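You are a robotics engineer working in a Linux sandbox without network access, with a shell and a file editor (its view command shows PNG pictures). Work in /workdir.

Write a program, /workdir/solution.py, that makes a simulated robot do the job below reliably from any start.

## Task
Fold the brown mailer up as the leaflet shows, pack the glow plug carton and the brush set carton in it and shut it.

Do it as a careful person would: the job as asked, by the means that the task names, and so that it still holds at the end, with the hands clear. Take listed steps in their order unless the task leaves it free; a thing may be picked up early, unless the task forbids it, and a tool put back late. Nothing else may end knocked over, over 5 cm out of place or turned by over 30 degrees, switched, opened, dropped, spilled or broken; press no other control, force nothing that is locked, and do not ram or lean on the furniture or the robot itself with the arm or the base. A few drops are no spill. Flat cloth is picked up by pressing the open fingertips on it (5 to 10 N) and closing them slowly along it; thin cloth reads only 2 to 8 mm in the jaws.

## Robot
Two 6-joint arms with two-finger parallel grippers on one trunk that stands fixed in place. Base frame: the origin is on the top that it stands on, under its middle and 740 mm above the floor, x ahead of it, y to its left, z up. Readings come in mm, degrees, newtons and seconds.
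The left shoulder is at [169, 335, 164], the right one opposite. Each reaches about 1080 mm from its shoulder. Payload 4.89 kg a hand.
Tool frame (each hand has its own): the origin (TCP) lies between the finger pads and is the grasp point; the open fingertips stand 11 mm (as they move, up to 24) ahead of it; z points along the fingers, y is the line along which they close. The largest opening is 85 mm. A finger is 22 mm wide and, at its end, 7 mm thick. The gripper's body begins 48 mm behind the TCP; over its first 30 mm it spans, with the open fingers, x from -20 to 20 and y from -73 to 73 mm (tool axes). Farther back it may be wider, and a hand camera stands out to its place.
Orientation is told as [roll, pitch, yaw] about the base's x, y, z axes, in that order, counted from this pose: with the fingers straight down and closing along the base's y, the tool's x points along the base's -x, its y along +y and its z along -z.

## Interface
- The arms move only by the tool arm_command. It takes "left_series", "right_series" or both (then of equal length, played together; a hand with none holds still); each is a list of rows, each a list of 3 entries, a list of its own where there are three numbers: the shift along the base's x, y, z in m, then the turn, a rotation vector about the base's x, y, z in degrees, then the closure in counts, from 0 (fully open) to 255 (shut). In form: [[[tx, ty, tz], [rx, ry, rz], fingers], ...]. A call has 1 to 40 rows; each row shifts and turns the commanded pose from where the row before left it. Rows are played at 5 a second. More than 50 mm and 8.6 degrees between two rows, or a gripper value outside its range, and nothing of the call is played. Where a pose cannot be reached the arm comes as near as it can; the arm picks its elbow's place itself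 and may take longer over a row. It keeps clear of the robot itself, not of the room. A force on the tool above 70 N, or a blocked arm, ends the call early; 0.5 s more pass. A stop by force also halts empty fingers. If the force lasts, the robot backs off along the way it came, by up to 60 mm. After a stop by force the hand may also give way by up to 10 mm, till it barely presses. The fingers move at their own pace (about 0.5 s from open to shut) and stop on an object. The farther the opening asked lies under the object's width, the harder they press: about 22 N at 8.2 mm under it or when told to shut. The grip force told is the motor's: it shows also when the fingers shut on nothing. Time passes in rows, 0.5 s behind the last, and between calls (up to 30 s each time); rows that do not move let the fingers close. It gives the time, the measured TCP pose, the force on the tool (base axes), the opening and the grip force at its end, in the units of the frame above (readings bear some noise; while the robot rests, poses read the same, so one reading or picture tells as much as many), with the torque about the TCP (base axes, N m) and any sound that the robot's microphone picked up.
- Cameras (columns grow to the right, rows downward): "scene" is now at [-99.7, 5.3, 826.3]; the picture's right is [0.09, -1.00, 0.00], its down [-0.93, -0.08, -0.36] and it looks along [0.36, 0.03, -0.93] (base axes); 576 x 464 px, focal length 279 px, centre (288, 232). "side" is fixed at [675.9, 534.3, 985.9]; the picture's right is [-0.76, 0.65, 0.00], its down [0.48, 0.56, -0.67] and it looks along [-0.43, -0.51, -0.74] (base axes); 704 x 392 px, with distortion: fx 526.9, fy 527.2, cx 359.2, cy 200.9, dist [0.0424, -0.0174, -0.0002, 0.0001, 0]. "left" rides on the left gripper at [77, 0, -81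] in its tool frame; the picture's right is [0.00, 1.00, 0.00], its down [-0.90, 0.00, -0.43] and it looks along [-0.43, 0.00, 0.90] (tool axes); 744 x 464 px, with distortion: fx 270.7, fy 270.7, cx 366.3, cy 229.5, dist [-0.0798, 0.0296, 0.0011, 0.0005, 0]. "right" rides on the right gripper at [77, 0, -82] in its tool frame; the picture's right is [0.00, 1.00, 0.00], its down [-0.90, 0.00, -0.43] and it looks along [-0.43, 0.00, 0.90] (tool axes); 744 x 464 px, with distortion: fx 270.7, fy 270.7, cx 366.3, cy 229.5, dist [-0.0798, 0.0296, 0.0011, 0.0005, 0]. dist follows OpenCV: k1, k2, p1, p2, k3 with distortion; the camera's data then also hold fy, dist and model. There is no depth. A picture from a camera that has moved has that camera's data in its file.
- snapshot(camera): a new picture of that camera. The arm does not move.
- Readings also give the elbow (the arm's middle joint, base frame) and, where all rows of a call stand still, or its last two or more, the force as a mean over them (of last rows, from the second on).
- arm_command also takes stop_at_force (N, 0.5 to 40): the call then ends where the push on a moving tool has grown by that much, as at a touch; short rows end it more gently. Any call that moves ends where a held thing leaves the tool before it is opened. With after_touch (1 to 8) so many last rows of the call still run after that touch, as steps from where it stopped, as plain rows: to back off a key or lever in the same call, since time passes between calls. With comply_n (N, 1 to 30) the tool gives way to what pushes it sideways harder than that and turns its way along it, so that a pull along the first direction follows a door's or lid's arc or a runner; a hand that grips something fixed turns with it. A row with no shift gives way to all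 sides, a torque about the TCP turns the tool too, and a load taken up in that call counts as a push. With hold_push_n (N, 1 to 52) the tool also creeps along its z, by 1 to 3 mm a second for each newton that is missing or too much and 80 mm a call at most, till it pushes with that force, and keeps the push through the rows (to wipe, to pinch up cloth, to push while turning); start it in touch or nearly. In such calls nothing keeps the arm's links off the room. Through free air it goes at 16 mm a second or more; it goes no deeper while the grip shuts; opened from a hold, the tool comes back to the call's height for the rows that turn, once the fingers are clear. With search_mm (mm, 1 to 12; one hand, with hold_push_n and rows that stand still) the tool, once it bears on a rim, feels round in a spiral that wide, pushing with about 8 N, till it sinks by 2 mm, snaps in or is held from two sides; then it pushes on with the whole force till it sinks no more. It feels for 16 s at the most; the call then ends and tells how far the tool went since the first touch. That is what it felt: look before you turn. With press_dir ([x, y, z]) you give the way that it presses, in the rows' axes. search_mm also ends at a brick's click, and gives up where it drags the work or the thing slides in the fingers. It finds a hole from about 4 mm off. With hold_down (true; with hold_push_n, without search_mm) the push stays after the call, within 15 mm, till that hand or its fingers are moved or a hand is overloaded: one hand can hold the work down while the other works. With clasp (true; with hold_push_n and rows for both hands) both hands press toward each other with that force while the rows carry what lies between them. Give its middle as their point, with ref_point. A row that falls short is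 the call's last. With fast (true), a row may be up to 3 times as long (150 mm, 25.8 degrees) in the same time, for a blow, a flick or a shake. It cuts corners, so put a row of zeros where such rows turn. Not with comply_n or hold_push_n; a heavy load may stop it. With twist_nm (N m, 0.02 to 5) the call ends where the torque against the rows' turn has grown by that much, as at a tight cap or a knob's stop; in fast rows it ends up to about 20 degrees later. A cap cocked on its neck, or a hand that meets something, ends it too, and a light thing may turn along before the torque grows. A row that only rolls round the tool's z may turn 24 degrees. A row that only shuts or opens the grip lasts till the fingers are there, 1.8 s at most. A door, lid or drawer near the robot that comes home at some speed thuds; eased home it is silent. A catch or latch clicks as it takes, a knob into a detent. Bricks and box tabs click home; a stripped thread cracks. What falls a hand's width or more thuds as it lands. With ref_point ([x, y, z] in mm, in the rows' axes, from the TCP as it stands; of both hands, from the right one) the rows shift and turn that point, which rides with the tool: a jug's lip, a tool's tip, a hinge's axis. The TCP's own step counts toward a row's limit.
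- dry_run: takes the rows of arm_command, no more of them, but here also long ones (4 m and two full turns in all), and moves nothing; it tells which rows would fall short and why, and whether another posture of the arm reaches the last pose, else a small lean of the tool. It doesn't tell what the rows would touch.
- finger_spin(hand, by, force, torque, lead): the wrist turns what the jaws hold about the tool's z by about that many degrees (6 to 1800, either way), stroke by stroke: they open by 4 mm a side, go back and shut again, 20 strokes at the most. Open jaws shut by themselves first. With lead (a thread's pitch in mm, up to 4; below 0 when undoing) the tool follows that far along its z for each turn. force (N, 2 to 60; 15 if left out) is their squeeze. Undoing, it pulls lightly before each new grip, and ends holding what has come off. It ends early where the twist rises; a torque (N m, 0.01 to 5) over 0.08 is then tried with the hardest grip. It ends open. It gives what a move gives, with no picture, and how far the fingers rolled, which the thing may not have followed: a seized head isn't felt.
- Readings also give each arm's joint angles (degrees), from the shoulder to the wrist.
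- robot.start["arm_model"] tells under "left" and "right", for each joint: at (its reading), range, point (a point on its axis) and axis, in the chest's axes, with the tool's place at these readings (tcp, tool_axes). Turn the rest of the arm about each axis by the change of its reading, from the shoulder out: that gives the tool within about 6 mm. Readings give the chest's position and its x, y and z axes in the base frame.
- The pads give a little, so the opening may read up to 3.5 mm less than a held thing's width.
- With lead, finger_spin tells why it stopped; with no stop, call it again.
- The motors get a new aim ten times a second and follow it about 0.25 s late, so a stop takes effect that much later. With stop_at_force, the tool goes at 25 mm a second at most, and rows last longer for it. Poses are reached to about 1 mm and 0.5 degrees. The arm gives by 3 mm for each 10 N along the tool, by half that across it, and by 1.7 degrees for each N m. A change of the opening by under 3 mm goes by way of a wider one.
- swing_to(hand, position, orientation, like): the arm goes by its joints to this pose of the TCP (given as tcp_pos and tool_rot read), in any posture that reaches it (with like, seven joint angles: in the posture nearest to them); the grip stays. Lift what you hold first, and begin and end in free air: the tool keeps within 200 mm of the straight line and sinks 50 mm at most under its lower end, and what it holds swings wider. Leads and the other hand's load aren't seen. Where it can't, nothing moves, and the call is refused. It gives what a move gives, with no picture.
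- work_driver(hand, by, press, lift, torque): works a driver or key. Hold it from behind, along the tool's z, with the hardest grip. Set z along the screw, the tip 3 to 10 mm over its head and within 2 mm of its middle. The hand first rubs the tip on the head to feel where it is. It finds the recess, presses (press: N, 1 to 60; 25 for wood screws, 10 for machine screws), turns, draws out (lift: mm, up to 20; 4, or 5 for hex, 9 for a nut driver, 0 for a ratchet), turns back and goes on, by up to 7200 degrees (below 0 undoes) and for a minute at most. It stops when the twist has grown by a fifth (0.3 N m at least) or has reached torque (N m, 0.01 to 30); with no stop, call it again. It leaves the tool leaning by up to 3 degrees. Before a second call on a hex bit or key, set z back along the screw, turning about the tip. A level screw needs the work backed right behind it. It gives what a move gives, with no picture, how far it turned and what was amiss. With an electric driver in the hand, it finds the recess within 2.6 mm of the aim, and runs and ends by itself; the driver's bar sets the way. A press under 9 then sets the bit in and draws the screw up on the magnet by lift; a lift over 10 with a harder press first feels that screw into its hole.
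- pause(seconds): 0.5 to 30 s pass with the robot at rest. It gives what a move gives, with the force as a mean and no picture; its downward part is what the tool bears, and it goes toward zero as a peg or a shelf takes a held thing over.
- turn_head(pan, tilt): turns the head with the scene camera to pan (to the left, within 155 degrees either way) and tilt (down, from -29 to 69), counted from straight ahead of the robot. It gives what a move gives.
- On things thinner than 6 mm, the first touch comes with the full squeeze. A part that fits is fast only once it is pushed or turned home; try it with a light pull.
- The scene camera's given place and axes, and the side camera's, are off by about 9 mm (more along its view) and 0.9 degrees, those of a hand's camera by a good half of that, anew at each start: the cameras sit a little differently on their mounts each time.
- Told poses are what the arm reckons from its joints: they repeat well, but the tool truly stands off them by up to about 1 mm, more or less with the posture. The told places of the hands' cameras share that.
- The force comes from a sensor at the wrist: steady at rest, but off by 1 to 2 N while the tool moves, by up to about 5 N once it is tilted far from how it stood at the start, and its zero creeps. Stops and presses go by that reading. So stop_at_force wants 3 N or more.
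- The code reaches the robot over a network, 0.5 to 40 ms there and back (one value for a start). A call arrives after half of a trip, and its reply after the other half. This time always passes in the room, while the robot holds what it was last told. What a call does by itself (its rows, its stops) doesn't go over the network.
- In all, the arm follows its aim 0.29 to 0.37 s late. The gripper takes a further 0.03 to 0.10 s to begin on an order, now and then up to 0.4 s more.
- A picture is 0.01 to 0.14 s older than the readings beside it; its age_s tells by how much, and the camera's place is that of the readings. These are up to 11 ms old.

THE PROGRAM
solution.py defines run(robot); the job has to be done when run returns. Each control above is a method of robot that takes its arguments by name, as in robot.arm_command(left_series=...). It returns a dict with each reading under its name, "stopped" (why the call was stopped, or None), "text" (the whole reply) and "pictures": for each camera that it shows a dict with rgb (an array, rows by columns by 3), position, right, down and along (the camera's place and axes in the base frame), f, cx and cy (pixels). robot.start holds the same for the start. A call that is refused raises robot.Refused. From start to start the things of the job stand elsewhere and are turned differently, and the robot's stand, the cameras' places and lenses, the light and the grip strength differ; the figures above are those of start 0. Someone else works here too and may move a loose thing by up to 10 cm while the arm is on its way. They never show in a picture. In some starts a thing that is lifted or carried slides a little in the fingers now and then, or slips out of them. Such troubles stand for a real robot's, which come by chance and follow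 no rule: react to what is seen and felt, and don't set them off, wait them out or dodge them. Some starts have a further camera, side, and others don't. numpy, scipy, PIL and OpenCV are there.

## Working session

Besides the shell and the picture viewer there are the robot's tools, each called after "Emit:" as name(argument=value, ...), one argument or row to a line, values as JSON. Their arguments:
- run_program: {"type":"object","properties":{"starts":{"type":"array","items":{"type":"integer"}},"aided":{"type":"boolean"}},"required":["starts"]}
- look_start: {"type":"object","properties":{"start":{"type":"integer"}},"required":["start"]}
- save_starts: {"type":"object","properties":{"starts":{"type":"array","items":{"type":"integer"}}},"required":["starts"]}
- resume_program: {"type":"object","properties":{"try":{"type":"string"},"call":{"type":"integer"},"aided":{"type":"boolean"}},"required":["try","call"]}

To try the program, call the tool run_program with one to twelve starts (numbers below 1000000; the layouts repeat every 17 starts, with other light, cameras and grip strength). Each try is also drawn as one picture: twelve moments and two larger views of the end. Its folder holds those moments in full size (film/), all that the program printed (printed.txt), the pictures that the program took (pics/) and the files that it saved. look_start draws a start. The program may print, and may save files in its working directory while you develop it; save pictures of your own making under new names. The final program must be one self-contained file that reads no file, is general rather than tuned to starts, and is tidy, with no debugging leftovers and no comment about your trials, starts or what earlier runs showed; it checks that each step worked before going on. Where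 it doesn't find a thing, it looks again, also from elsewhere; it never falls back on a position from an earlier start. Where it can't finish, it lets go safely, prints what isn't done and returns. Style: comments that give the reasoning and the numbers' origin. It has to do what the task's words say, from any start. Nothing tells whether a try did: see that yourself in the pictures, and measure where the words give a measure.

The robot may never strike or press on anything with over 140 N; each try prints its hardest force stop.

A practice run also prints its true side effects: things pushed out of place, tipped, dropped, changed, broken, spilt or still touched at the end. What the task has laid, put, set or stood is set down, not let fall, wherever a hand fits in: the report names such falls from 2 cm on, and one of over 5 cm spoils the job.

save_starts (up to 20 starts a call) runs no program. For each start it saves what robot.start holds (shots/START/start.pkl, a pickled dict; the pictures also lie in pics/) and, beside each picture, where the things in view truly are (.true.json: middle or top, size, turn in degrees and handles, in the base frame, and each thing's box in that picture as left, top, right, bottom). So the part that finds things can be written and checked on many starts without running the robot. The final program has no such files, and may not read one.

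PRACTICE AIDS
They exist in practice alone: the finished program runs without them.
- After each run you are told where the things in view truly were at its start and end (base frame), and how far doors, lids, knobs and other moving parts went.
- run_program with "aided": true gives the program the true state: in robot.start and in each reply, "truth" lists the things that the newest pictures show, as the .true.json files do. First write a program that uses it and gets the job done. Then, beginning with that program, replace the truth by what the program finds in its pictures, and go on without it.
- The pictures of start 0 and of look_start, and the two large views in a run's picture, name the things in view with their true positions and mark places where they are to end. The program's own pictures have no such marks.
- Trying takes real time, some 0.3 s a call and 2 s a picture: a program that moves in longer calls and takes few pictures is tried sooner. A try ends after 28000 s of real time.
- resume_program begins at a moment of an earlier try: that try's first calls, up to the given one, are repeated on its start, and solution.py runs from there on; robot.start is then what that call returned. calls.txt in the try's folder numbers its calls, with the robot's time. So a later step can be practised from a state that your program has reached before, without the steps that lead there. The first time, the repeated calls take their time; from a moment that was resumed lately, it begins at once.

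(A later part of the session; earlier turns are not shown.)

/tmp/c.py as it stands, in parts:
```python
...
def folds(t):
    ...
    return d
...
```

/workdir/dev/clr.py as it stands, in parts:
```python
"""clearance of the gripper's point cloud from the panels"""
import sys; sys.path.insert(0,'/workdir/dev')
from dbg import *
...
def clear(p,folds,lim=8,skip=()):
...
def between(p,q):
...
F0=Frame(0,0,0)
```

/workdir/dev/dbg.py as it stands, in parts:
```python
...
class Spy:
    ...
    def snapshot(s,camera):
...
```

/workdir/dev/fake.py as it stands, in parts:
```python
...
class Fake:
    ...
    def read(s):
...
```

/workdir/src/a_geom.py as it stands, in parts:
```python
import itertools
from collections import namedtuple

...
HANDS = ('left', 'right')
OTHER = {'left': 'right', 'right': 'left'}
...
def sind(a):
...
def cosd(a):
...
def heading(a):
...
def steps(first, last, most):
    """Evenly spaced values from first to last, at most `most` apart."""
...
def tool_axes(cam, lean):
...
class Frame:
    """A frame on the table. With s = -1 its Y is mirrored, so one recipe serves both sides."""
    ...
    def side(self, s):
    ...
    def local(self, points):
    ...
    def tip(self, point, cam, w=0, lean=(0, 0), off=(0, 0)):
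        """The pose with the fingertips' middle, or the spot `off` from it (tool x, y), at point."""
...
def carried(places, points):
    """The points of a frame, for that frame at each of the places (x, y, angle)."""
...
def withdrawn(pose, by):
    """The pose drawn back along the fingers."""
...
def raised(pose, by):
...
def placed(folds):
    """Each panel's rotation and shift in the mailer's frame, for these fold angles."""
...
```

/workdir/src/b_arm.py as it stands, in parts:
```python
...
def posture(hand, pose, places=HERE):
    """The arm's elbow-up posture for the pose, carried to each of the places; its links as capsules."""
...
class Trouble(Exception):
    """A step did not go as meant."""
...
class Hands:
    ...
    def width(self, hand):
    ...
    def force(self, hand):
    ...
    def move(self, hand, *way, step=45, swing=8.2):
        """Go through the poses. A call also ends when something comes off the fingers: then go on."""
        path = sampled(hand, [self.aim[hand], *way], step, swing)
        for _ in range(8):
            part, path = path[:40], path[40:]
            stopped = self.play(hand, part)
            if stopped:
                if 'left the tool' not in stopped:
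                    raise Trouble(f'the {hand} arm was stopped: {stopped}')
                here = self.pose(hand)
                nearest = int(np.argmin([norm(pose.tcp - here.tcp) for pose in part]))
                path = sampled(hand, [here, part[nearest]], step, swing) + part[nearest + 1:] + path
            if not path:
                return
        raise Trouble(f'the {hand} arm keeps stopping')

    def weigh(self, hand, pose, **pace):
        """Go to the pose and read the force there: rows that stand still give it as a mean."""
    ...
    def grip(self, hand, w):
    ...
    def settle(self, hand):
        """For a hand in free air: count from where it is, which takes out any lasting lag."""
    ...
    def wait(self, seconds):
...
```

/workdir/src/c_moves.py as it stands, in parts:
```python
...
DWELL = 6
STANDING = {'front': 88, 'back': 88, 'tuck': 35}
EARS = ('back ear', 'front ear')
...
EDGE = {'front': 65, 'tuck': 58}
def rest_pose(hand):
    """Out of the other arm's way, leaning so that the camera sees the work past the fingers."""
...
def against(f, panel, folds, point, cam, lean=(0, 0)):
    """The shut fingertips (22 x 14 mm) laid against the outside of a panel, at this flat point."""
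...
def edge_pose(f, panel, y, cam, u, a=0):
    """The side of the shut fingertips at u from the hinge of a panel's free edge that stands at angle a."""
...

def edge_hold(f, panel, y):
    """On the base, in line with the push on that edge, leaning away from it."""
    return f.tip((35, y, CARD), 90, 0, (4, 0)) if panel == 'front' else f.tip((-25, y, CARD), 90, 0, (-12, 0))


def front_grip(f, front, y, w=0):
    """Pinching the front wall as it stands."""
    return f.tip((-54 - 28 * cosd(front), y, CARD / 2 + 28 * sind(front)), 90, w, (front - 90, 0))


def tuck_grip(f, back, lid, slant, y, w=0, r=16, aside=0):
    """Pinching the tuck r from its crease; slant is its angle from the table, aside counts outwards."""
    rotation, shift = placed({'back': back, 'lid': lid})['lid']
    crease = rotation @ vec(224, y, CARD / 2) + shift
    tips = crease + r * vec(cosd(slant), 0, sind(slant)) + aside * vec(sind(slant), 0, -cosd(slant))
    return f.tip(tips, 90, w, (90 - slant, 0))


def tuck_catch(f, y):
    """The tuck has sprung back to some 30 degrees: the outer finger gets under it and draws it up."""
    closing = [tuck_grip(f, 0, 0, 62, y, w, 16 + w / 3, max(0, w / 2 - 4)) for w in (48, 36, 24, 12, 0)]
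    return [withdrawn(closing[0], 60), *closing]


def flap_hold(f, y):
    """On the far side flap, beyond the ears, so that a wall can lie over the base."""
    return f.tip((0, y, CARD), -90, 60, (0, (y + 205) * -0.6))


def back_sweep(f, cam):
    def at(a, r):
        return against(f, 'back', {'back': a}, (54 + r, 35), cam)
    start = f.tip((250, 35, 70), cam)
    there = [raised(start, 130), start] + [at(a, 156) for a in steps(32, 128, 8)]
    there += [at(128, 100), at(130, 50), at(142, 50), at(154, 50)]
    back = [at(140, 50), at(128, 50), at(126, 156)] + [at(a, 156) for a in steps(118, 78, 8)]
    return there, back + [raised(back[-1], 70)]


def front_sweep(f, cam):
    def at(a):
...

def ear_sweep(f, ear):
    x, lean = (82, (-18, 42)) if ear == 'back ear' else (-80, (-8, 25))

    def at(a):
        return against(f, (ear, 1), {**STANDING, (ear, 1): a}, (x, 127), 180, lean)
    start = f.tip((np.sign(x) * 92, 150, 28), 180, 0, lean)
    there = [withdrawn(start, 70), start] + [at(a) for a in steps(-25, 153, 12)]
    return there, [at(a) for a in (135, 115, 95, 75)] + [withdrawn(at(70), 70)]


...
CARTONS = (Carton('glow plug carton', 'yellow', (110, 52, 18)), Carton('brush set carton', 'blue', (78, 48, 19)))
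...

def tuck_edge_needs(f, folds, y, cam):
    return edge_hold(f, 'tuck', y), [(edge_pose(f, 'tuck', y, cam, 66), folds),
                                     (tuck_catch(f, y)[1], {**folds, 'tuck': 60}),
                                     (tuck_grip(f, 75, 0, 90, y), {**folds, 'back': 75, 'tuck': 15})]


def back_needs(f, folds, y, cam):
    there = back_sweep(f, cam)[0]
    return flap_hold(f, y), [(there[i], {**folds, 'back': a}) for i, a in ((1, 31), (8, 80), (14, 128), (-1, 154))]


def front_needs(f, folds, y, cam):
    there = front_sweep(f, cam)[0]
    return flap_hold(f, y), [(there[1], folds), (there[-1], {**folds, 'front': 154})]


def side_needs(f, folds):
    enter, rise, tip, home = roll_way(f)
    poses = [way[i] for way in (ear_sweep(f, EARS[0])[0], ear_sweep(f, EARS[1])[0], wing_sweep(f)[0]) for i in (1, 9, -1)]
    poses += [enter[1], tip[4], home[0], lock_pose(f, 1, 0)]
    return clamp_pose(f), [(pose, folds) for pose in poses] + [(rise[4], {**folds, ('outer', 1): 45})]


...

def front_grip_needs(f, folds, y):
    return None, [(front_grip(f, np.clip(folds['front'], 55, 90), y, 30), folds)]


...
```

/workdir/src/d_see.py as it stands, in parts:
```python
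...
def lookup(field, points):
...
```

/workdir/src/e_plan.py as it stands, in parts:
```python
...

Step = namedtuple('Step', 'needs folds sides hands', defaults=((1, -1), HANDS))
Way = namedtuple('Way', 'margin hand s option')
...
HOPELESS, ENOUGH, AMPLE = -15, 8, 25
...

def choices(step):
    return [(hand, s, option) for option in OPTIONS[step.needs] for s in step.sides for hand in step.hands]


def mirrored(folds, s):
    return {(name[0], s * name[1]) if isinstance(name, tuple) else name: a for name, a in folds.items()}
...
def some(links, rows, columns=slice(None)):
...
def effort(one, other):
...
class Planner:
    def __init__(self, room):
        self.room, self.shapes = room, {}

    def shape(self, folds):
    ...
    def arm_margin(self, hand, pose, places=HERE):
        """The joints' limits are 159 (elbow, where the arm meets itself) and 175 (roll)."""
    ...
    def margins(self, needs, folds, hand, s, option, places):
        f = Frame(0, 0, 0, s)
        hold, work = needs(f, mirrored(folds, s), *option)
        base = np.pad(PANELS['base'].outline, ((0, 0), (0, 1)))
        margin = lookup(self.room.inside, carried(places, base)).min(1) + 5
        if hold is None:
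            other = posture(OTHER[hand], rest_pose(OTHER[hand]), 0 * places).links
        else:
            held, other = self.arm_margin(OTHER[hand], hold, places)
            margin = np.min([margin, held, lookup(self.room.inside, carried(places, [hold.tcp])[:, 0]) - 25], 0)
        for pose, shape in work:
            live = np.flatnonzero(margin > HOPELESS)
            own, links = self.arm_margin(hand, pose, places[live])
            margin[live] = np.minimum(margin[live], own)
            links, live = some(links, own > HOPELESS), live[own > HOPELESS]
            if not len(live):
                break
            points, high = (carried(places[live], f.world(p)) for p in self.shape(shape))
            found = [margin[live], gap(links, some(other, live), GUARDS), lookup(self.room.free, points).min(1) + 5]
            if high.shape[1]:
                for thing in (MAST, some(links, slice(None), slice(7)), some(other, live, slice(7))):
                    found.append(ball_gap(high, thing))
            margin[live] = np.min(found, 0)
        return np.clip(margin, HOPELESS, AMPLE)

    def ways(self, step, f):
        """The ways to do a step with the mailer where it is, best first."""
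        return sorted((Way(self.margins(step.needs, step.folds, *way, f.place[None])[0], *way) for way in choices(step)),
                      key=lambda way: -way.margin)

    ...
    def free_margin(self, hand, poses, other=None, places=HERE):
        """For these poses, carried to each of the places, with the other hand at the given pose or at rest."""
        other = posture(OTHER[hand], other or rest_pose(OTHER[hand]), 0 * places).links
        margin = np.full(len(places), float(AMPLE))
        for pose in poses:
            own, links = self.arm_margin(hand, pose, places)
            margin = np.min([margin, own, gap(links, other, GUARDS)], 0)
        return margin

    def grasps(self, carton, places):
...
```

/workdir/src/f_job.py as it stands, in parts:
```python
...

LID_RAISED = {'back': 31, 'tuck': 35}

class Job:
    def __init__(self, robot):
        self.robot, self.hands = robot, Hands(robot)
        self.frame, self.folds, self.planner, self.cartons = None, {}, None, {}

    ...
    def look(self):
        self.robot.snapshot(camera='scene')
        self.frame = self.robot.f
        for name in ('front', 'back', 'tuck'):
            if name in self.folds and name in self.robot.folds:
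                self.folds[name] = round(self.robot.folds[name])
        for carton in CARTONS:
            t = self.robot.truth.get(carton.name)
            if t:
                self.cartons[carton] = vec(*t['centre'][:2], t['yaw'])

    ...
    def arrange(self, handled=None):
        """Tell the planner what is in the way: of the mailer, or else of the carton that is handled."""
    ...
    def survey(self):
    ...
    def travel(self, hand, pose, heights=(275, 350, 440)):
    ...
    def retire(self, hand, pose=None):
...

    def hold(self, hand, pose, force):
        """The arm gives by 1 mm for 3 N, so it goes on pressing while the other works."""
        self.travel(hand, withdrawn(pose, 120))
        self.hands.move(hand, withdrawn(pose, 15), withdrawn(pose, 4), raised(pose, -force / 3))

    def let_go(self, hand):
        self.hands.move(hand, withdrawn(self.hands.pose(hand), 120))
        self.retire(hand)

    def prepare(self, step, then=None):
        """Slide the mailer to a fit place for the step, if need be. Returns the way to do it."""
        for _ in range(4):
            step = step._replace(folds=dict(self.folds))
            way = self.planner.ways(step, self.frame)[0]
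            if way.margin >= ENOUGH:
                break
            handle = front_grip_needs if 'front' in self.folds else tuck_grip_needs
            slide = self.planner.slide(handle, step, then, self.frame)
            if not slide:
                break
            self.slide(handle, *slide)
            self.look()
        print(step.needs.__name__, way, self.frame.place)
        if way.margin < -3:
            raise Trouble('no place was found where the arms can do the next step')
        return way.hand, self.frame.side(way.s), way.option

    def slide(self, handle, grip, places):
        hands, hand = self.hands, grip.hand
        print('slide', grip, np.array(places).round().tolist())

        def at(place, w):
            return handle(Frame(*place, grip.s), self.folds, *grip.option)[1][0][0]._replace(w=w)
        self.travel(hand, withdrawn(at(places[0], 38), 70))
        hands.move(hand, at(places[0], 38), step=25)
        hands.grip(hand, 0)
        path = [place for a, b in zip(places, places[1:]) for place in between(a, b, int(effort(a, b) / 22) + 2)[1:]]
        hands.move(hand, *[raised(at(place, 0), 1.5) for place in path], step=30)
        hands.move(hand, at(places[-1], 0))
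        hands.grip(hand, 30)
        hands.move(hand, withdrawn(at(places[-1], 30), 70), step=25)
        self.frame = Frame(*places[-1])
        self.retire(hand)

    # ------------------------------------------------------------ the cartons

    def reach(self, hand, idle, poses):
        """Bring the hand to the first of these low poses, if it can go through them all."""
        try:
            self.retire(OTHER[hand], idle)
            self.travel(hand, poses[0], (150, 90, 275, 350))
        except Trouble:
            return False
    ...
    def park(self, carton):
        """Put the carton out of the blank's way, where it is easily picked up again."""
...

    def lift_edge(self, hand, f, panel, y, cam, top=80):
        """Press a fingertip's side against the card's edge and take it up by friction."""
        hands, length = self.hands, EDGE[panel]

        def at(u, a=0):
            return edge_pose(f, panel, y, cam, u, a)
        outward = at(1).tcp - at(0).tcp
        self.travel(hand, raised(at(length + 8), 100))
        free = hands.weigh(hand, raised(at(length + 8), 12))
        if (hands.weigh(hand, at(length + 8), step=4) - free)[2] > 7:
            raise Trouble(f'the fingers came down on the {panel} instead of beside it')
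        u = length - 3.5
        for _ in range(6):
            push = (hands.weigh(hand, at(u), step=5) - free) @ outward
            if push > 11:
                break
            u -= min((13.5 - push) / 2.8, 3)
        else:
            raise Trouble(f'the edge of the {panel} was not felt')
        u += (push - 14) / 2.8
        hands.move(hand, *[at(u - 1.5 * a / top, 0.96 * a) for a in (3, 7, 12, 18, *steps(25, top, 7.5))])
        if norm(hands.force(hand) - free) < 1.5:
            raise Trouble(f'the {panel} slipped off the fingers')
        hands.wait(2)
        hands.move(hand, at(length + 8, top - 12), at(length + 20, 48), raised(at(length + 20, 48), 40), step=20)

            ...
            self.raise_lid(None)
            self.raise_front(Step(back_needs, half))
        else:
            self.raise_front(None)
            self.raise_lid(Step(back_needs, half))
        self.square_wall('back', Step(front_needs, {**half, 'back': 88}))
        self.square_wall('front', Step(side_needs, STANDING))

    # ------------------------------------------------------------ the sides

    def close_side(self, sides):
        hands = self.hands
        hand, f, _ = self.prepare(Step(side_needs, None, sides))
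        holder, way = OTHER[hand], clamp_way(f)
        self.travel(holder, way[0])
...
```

```bash
cd /workdir; cp -r src /tmp/src_064; python3 - <<'E'
import re
p='src/c_moves.py'; s=open(p).read()
a=s.index("def edge_hold"); b=s.index("def ear_sweep")
s=s[:a]+'''def edge_hold(f, panel, y):
    """On the base, in line with the push on that edge, leaning away from it."""
    return f.tip((35, y, CARD), 90, 0, (4, 0)) if panel == 'front' else f.tip((20, y, CARD), 90, 0, (-4, 0))


def corner_hold(f, cam):
    """On the base's far corner, the fingers wide apart so that the mailer cannot turn under them."""
    return f.tip((25, -62, CARD), cam, 75, (6, 0))


def flap_hold(f, y):
    """On the far side flap, beyond the ears, so that the lid can lie over the base."""
    return f.tip((0, y, CARD), -90, 72, (0, (y + 205) * -0.6))


def slope(panel, folds):
    """The angle between the table and the front wall or the tuck."""
    return sum(folds.get(name, 0) for name in {'front': ('front',), 'tuck': ('back', 'lid', 'tuck')}[panel])


def pinch_pose(f, panel, folds, y, cam, slant, r=24, w=0, aside=0):
    """Pinching the front wall or the tuck at this slant, r from its crease; aside counts outwards."""
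    rotation, shift = placed(folds)[panel]
    crease = rotation @ vec(PANELS[panel].hinge[0], y, CARD / 2) + shift
    out = heading(PANELS[panel].azimuth)
    tips = crease + (r * cosd(slant) + aside * sind(slant)) * out + (r * sind(slant) - aside * cosd(slant)) * UP
    return f.tip(tips, cam, w, (90 - slant) * out[:2])


def catch_way(f, panel, folds, y, cam=90):
    """Down over the panel's free edge. If the panel lies low, the outer finger gets under it and draws it up."""
    slant = np.clip(slope(panel, folds), 62, 100)
    low = EDGE[panel] * sind(max(0, slant - slope(panel, folds)))
    closing = [pinch_pose(f, panel, folds, y, cam, slant, 24 + t * low / 3.5, t * (38 + low / 3), t * 0.55 * low)
               for t in (1, 0.75, 0.5, 0.25, 0)]
    return [withdrawn(closing[0], 65), *closing]


def carry_pose(f, back, cam, r=24):
    """Holding the tuck, with lid and back wall stretched in line at this angle."""
    return pinch_pose(f, 'tuck', {'back': back}, 0, cam, np.interp(back, (0, 28, 80, 115), (62, 88, 92, 104)), r)


def back_sweep(f, cam):
    """The fingertip starts near the tuck's end and climbs: friction then lifts the card instead of
    buckling it. Once the lid is clear of the knuckles it slides down to the wall itself."""
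    def at(a, r):
        return against(f, 'back', {'back': a}, (54 + r, 10), cam)
    there = [raised(at(38, 192), 130)] + [at(a, min(204, 177 + 0.4 * a)) for a in steps(38, 128, 7.5)]
    there += [at(128, 150), at(128, 100), at(130, 50), at(142, 50), at(154, 50)]
    back = [at(140, 50), at(128, 50), at(126, 200)] + [at(a, 204) for a in steps(118, 78, 8)]
    return there, back + [raised(back[-1], 60)]


def front_sweep(f, cam):
    def at(a):
        return against(f, 'front', {'front': a}, (-54 - 50, 60), cam, (-15, 6))
    start = f.tip((-134, 60, 9), cam, 0, (-15, 6))
    there = [withdrawn(start, 90), start] + [at(a) for a in steps(35, 154, 10)]
    return there, [at(a) for a in (135, 115, 95, 75)] + [withdrawn(at(70), 60)]


'''+s[b:]
a=s.index("def tuck_edge_needs"); b=s.index("def side_needs")
s=s[:a]+'''def tuck_edge_needs(f, folds, y, cam):
    return edge_hold(f, 'tuck', y), [(edge_pose(f, 'tuck', y, cam, 66), folds),
                                     (edge_pose(f, 'tuck', y, cam, 58, 80), {**folds, 'tuck': 80})]


def front_needs(f, folds, holding_cam, cam):
    there = front_sweep(f, cam)[0]
    return corner_hold(f, holding_cam), [(there[1], folds), (there[-1], {**folds, 'front': 154})]


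def back_needs(f, folds, y, cam):
    there = back_sweep(f, cam)[0]
    poses = [(there[-1], 154), (there[13], 128), (there[1], 60), (carry_pose(f, 85, cam), 85)]
    return flap_hold(f, y), [(catch_way(f, 'tuck', folds, 0, cam)[1], folds)] + [(pose, {**folds, 'back': a}) for pose, a in poses]


'''+s[b:]
a=s.index("def front_grip_needs")
s=s[:a]+'''def handle_needs(f, folds, panel, y):
    return None, [(catch_way(f, panel, folds, y)[3], folds)]


def front_handle_needs(f, folds, y):
    return handle_needs(f, folds, 'front', y)


def tuck_handle_needs(f, folds, y):
    return handle_needs(f, folds, 'tuck', y)


# The front wall has a thumb notch in its middle.
OPTIONS = {front_edge_needs: [(y, cam) for y in (28, -28, 58, -58) for cam in (180, 0)],
           tuck_edge_needs: [(y, cam) for y in (0, 42, -42) for cam in (0, 180)],
           front_needs: [(holding_cam, cam) for holding_cam in (0, 180) for cam in (90, 180)],
           back_needs: [(y, cam) for y in (-205, -175) for cam in (90, -90)],
           side_needs: [()], pack_needs: [()], shut_needs: [()],
           front_handle_needs: [(26,), (-26,), (58,), (-58,)], tuck_handle_needs: [(0,), (40,), (-40,)]}
'''
s=s.replace("STANDING = {'front': 88, 'back': 88, 'tuck': 35}","STANDING = {'front': 88, 'back': 88, 'tuck': 15}")
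open(p,'w').write(s)

p='src/e_plan.py'; s=open(p).read()
s=s.replace("""Step = namedtuple('Step', 'needs folds sides hands', defaults=((1, -1), HANDS))""","""Step = namedtuple('Step', 'needs folds sides', defaults=((1, -1),))""")
s=s.replace('''def choices(step):
    return [(hand, s, option) for option in OPTIONS[step.needs] for s in step.sides for hand in step.hands]


''','')
s=s.replace('''        self.room, self.shapes = room, {}
''','''        self.room, self.shapes, self.barred = room, {}, []

    def choices(self, step):
        """Hand, side and option for a step, without those that were lately tried in vain."""
        ways = [(hand, s, option) for option in OPTIONS[step.needs] for s in step.sides for hand in HANDS]
        return [way for way in ways if (step.needs, *way) not in self.barred] or ways
''')
s=s.replace("for way in choices(step)","for way in self.choices(step)")
s=s.replace('''            held, other = self.arm_margin(OTHER[hand], hold, places)
            margin = np.min([margin, held, lookup(self.room.inside, carried(places, [hold.tcp])[:, 0]) - 25], 0)
''','''            other = posture(OTHER[hand], hold, places).links
            margin = np.minimum(margin, lookup(self.room.inside, carried(places, [hold.tcp])[:, 0]) - 25)
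            live = margin > HOPELESS
            margin[live] = np.minimum(margin[live], self.free_margin(OTHER[hand], [hold, withdrawn(hold, 100)], None, places[live]))
''')
s=s.replace('''        other = posture(OTHER[hand], other or rest_pose(OTHER[hand]), 0 * places).links
        margin = np.full(len(places), float(AMPLE))
        for pose in poses:
            own, links = self.arm_margin(hand, pose, places)
            margin = np.min([margin, own, gap(links, other, GUARDS)], 0)
        return margin
''','''        other = posture(OTHER[hand], other or rest_pose(OTHER[hand])).links
        margin = np.full(len(places), float(AMPLE))
        for pose in poses:
            live = np.flatnonzero(margin > HOPELESS)
            own, links = self.arm_margin(hand, pose, places[live])
            margin[live] = np.minimum(margin[live], own)
            live = live[own > HOPELESS]
            margin[live] = np.minimum(margin[live], gap(some(links, own > HOPELESS), other, GUARDS))
        return margin
''')
open(p,'w').write(s)
E
grep -n "def free_margin" -A14 src/e_plan.py | head -20
```

```text
203:    def free_margin(self, hand, poses, other=None, places=HERE):
204-        """For these poses, carried to each of the places, with the other hand at the given pose or at rest."""
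205-        other = posture(OTHER[hand], other or rest_pose(OTHER[hand])).links
206-        margin = np.full(len(places), float(AMPLE))
207-        for pose in poses:
208-            live = np.flatnonzero(margin > HOPELESS)
209-            own, links = self.arm_margin(hand, pose, places[live])
210-            margin[live] = np.minimum(margin[live], own)
211-            live = live[own > HOPELESS]
212-            margin[live] = np.minimum(margin[live], gap(some(links, own > HOPELESS), other, GUARDS))
213-        return margin
214-
215-    def grasps(self, carton, places):
216-        """For a carton at each of the places, the ways to pick it up and what each is worth."""
217-        ways, worth = [], []
```

```bash
cd /workdir; python3 - <<'E'
p='src/c_moves.py'; s=open(p).read()
s=s.replace('''        return against(f, 'front', {'front': a}, (-54 - 50, 60), cam, (-15, 6))
    start = f.tip((-134, 60, 9), cam, 0, (-15, 6))
    there = [withdrawn(start, 90), start] + [at(a) for a in steps(35, 154, 10)]''','''        return against(f, 'front', {'front': a}, (-54 - max(50, 64 - a / 4), 60), cam, (-15, 6))
    start = f.tip((-134, 60, 7), cam, 0, (-15, 6))
    there = [withdrawn(start, 90), start] + [at(a) for a in steps(22, 154, 10)]''')
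open(p,'w').write(s)

p='src/b_arm.py'; s=open(p).read()
s=s.replace('''        """Go through the poses. A call also ends when something comes off the fingers: then go on."""''','''        """Go through the poses. A call also ends when something comes off the fingers, or at a jolt
        in the hand that holds the work down: then go on."""''')
s=s.replace("""                if 'left the tool' not in stopped:
""","""                if 'left the tool' not in stopped and f'({OTHER[hand]} hand)' not in stopped:
""")
open(p,'w').write(s)

p='src/f_job.py'; s=open(p).read()
s=s.replace("LID_RAISED = {'back': 31, 'tuck': 35}","RAISED, SQUARE = 13, 83")
s=s.replace("self.frame, self.folds, self.planner, self.cartons = None, {}, None, {}","self.frame, self.planner, self.cartons = None, None, {}\n        self.folds = dict.fromkeys(('front', 'back', 'lid', 'tuck'), 0)")
s=s.replace("""        for name in ('front', 'back', 'tuck'):
            if name in self.folds and name in self.robot.folds:""","""        for name in self.folds:
            if name in self.robot.folds:""")
a=s.index("    def hold(self"); b=s.index("    # ------------------------------------------------------------ the cartons")
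s=s[:a]+'''    def hold(self, hand, pose, force):
        """The arm gives by 1 mm for 3 N, so it goes on pressing while the other works."""
        self.travel(hand, withdrawn(pose, 100))
        self.hands.move(hand, withdrawn(pose, 15), withdrawn(pose, 4), raised(pose, -force / 3))

    def let_go(self, hand):
        self.hands.move(hand, withdrawn(self.hands.pose(hand), 100))
        self.retire(hand)

    def clear_hands(self):
        """After a mishap: open the fingers, draw back along them and go to rest."""
        hands = self.hands
        for hand in sorted(HANDS, key=lambda hand: abs(hands.force(hand)[2])):
            hands.settle(hand)
            pose = hands.pose(hand)
            if pose.tcp[2] < 240:
                pose = pose._replace(w=max(hands.width(hand) + 12, 30) if hands.width(hand) > 1 else 0)
                hands.move(hand, pose, withdrawn(pose, 90), step=20)
        for hand in (*HANDS, HANDS[0]):
            with contextlib.suppress(Trouble):
                self.retire(hand)

    def prepare(self, step, then=None):
        """Slide the mailer to a fit place for the step, if need be. Returns the way to do it."""
        for _ in range(4):
            step = step._replace(folds=dict(self.folds))
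            way = self.planner.ways(step, self.frame)[0]
            if way.margin >= ENOUGH:
                break
            panel, handle = ('front', front_handle_needs) if self.folds['front'] > RAISED else ('tuck', tuck_handle_needs)
            slide = slope(panel, self.folds) > RAISED and self.planner.slide(handle, step, then, self.frame)
            if not slide:
                break
            self.trying = (handle, *slide[0][1:])
            self.slide(panel, *slide)
            self.look()
        print(step.needs.__name__, way, self.frame.place)
        self.trying = (step.needs, *way[1:])
        if way.margin < -3:
            raise Trouble('no place was found where the arms can do the next step')
        return way.hand, self.frame.side(way.s), way.option

    def pinch(self, hand, way):
        """Close on a panel. Returns by how much the fingers were held off, which later poses must add."""
        hands = self.hands
        self.travel(hand, way[0])
        hands.move(hand, *way[1:], way[-1], step=20)
        if not 1.5 < hands.width(hand) < 9:
            raise Trouble('the fingers did not close on the card')
        return hands.pose(hand).tcp - way[-1].tcp

    def release(self, hand):
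        free = self.hands.aim[hand]._replace(w=30)
        self.hands.move(hand, free, free, withdrawn(free, 70), step=25)

    def slide(self, panel, grip, places):
        hands, hand = self.hands, grip.hand
        print('slide', grip, np.array(places).round().tolist())

        def way(place):
            return catch_way(Frame(*place, grip.s), panel, self.folds, *grip.option)
        lift = max(0, self.pinch(hand, way(places[0]))[2])
        path = [place for a, b in zip(places, places[1:]) for place in between(a, b, int(effort(a, b) / 22) + 2)[1:]]
        hands.move(hand, *[raised(way(place)[-1], lift + 1) for place in (places[0], *path)], step=30)
        hands.move(hand, raised(way(places[-1])[-1], lift))
        self.release(hand)
        self.frame = Frame(*places[-1])
        self.retire(hand)

'''+s[b:]
a=s.index("    def lift_edge"); b=s.index("    # ------------------------------------------------------------ the sides")
s=s[:a]+'''    def lift_edge(self, panel, needs, then=None, top=80):
        """Press a fingertip's side against the card's edge and take it up by friction."""
        hands, length = self.hands, EDGE[panel]
        hand, f, (y, cam) = self.prepare(Step(needs, None), then)
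        first = max(0, slope(panel, self.folds) - 2)

        def at(u, a=first):
            return edge_pose(f, panel, y, cam, u, a)
        outward = at(1).tcp - at(0).tcp
        self.hold(OTHER[hand], edge_hold(f, panel, y), 24)
        self.travel(hand, raised(at(length + 8), 100))
        free = hands.weigh(hand, raised(at(length + 8), 12))
        if (hands.weigh(hand, at(length + 8), step=4) - free)[2] > 7:
            raise Trouble(f'the fingers came down on the {panel} instead of beside it')
        u = length - 3.5
        for _ in range(6):
            push = (hands.weigh(hand, at(u), step=5) - free) @ outward
            if push > 11:
                break
            u -= min((13.5 - push) / 2.8, 3)
        else:
            raise Trouble(f'the edge of the {panel} was not felt')
        u += (push - 14) / 2.8
        hands.move(hand, *[at(u - 1.5 * a / top, 0.96 * a) for a in (3, 7, 12, 18, *steps(25, top, 7.5)) if a > first])
        hands.wait(2)
        hands.move(hand, at(length + 8, top - 12), at(length + 20, 48), raised(at(length + 20, 48), 40), step=20)
        self.folds[panel] = 38
        self.retire(hand)
        self.let_go(OTHER[hand])

    def sweep(self, hand, there, back):
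        self.travel(hand, there[0])
        self.hands.move(hand, there[1])
        self.hands.move(hand, *there[2:], step=25)
        self.hands.wait(DWELL)
        self.robot.snapshot(camera='scene')
        self.hands.move(hand, *back, step=30)

    def square_front(self, then):
        hand, f, (holding_cam, cam) = self.prepare(Step(front_needs, None), then)
        self.hold(OTHER[hand], corner_hold(f, holding_cam), 26)
        self.sweep(hand, *front_sweep(f, cam))
        self.folds['front'] = STANDING['front']
        self.retire(hand)
        self.let_go(OTHER[hand])

    def square_back(self):
        """The tuck is the handle by which lid and back wall are drawn up, till a finger can get behind them."""
        hands = self.hands
        hand, f, (y, cam) = self.prepare(Step(back_needs, None), Step(side_needs, STANDING))
        self.hold(OTHER[hand], flap_hold(f, y), 26)
        if self.folds['back'] < 50:
            way = catch_way(f, 'tuck', self.folds, 0, cam)
            r = 24 + 1.5 - self.pinch(hand, way) @ tool_axes(way[-1].cam, way[-1].lean)[:, 2]
            first = self.folds['back'] + 0.6 * self.folds['lid']
            hands.move(hand, *[carry_pose(f, a, cam, r) for a in steps(first, 115, 7.5)])
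            hands.wait(3)
            self.robot.snapshot(camera='scene')
            hands.move(hand, *[carry_pose(f, a, cam, r) for a in steps(107, 64, 9)])
            self.release(hand)
            self.robot.snapshot(camera='scene')
            self.folds.update(back=62, lid=0, tuck=STANDING['tuck'])
        self.sweep(hand, *back_sweep(f, cam))
        self.folds['back'] = STANDING['back']
        self.retire(hand)
        self.let_go(OTHER[hand])

    def first_edge(self):
        """The flat blank has no handle yet: it is shoved until one of its two ends can be lifted."""
        edges = [Step(needs, dict(self.folds)) for needs in (front_edge_needs, tuck_edge_needs)]
        for _ in range(5):
            front, tuck = (self.planner.ways(step, self.frame)[0].margin for step in edges)
            push = max(tuck, front) < ENOUGH and self.planner.push(self.frame, edges)
            if not push:
                break
            hand, way = push
            print('push', hand, self.frame.local(way[2].tcp), way[3].tcp - way[2].tcp)
            self.travel(hand, way[0])
            self.hands.move(hand, *way[1:], raised(way[-1], 40), step=12)
            self.retire(hand)
            self.look()
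        self.lift_edge(*(('tuck', tuck_edge_needs) if tuck >= min(front, ENOUGH) else ('front', front_edge_needs)))

    def next_wall(self):
        """Do what the front and back walls still lack; False if they stand."""
        front, tuck = slope('front', self.folds), slope('tuck', self.folds)
        if max(front, tuck) <= RAISED:
            self.first_edge()
        elif front <= RAISED:
            self.lift_edge('front', front_edge_needs, Step(front_needs, {**self.folds, 'front': 38}))
        elif front < SQUARE:
            self.square_front(Step(tuck_edge_needs if tuck <= RAISED else back_needs, {**self.folds, 'front': 88}))
        elif tuck <= RAISED:
            self.lift_edge('tuck', tuck_edge_needs, Step(back_needs, {**self.folds, 'tuck': 38}))
        elif self.folds['back'] < SQUARE:
            self.square_back()
        else:
            return False
        return True

    def persist(self, advance, tries):
        """Go on with a stage until it has nothing left to do, looking after every move."""
        for _ in range(tries):
            self.trying = None
            try:
                if not advance():
                    return
                self.planner.barred = []
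            except Trouble as trouble:
                print('mishap:', trouble)
                self.planner.barred.append(self.trying)
                self.clear_hands()
            self.look()
        raise Trouble('too many attempts failed')

'''+s[b:]
open(p,'w').write(s)
p='src/a_geom.py'; s=open(p).read()
s=s.replace("import itertools\n","import contextlib\nimport itertools\n")
open(p,'w').write(s)
E
cat > solution.py <<'E'
import sys; sys.path.insert(0,'/workdir/dev')
from dbg import *
def run(robot):
    robot=Spy(robot); j=Job(robot)
    try:
        j.survey()
        for c in CARTONS: j.park(c)
        j.arrange()
        j.persist(j.next_wall,8)
        s=j.close_side((1,-1)); j.close_side((-s,))
    except Trouble as e: print('TROUBLE',e)
E
cat > /tmp/b.py <<'E'
import sys; sys.path.insert(0,'/workdir/dev')
from clr import *
for cam in (90,180):
  th,bk=front_sweep(F0,cam)
  print('front',cam)
  for i,a in ((1,38),(2,38),(3,38),(4,42),(8,82),(-1,154)): print(i,F0.local(withdrawn(th[i],-24).tcp),clear(th[i],{'front':a}),[between(th[i],corner_hold(F0,hc)) for hc in (0,180)])
for hc in (0,180): print('hold',[clear(corner_hold(F0,hc),{'front':a}) for a in (100,130,154)])
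th,bk=back_sweep(F0,90); print(len(th))
for i,a in ((1,62),(2,62),(3,62),(4,62),(5,68),(9,98),(13,128),(14,128),(15,128),(16,130),(-1,154)): print(i,F0.local(withdrawn(th[i],-24).tcp),clear(th[i],{'back':a,'tuck':10,'front':88}))
for y in (-205,-175): print([clear(flap_hold(F0,y),{'back':a,'front':88}) for a in (90,130,154)])
print(clear(edge_hold(F0,'tuck',0),{'front':92}))
for pn,a in (('tuck',14),('tuck',25),('tuck',40),('front',14),('front',38),('front',88)):
  w=catch_way(F0,pn,{pn:a},28); print(pn,a,[clear(p,{pn:a},5) for p in (withdrawn(w[1],30),w[1],w[-1])])
E
python3 /tmp/b.py
```

```text
front 90
1 [-133.9   60.     6.6]  [128, 103]
2 [-114.2   60.     8. ] link-front:-1 [111, 96]
3 [-110.   60.   17.] link-front:0 pad-front:2 [109, 95]
4 [-104.2   60.    25.2] pad-front:-1 link-front:4 [107, 92]
8 [-72.2  60.   48.5] pad-front:3 link-front:8 [90, 80]
-1 [-10.7  60.   26.6] pad-front:0 [45, 45]
front 180
1 [-133.9   60.     6.6]  [149, 95]
2 [-115.    60.     6.1] link-front:4 pad-front:6 link-fe+:7 [132, 79]
3 [-111.3   60.    14.8] link-front:-1 pad-front:0 link-fe+:8 [128, 77]
4 [-106.2   60.    22.9] pad-front:-1 link-front:3 [124, 73]
8 [-76.1  60.   47.7] pad-front:3 [95, 56]
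-1 [-10.8  60.   26.9] pad-front:0 [39, 39]
hold ['pad-base:-1 pad-o-:-1', 'pad-base:-1 pad-o-:-1', 'pad-base:-1 pad-o-:-1']
hold ['pad-base:-1 pad-o-:-1', 'pad-base:-1 pad-o-:-1', 'pad-base:-1 pad-o-:-1']
19
1 [214.9  10.  107.4] link-tuck:4
2 [201.4  10.  129.9] link-tuck:-1
3 [184.7  10.  150.8] link-tuck:-1
4 [164.8  10.  169.6] link-tuck:-1 pad-tuck:5
5 [142.   10.  185.6] link-tuck:-1 pad-tuck:4
9 [ 34.   10.  204.3] pad-tuck:6 link-tuck:8
13 [-66.1  10.  166.2] pad-tuck:7
14 [-32.8  10.  123.6] pad-lid:0
15 [-2.  10.  84.2] pad-lid:0
16 [27.1 10.  43.8] pad-back:0 pad-lid:6
-1 [11.1 10.  27.1] pad-back:0 pad-lid:7
['pad-i-:0', 'pad-i-:0', 'pad-i-:0']
['pad-i-:-1 pad-t-:4', 'pad-i-:-1 pad-t-:4', 'pad-i-:-1 pad-t-:4']
pad-base:0
tuck 14 ['', '', '']
tuck 25 ['', '', '']
tuck 40 ['', '', 'pad-tuck:1 link-tuck:2']
front 14 ['', 'pad-front:4', '']
front 38 ['', '', 'pad-front:2 link-front:3']
front 88 ['', '', 'pad-front:-1 link-front:2']
```

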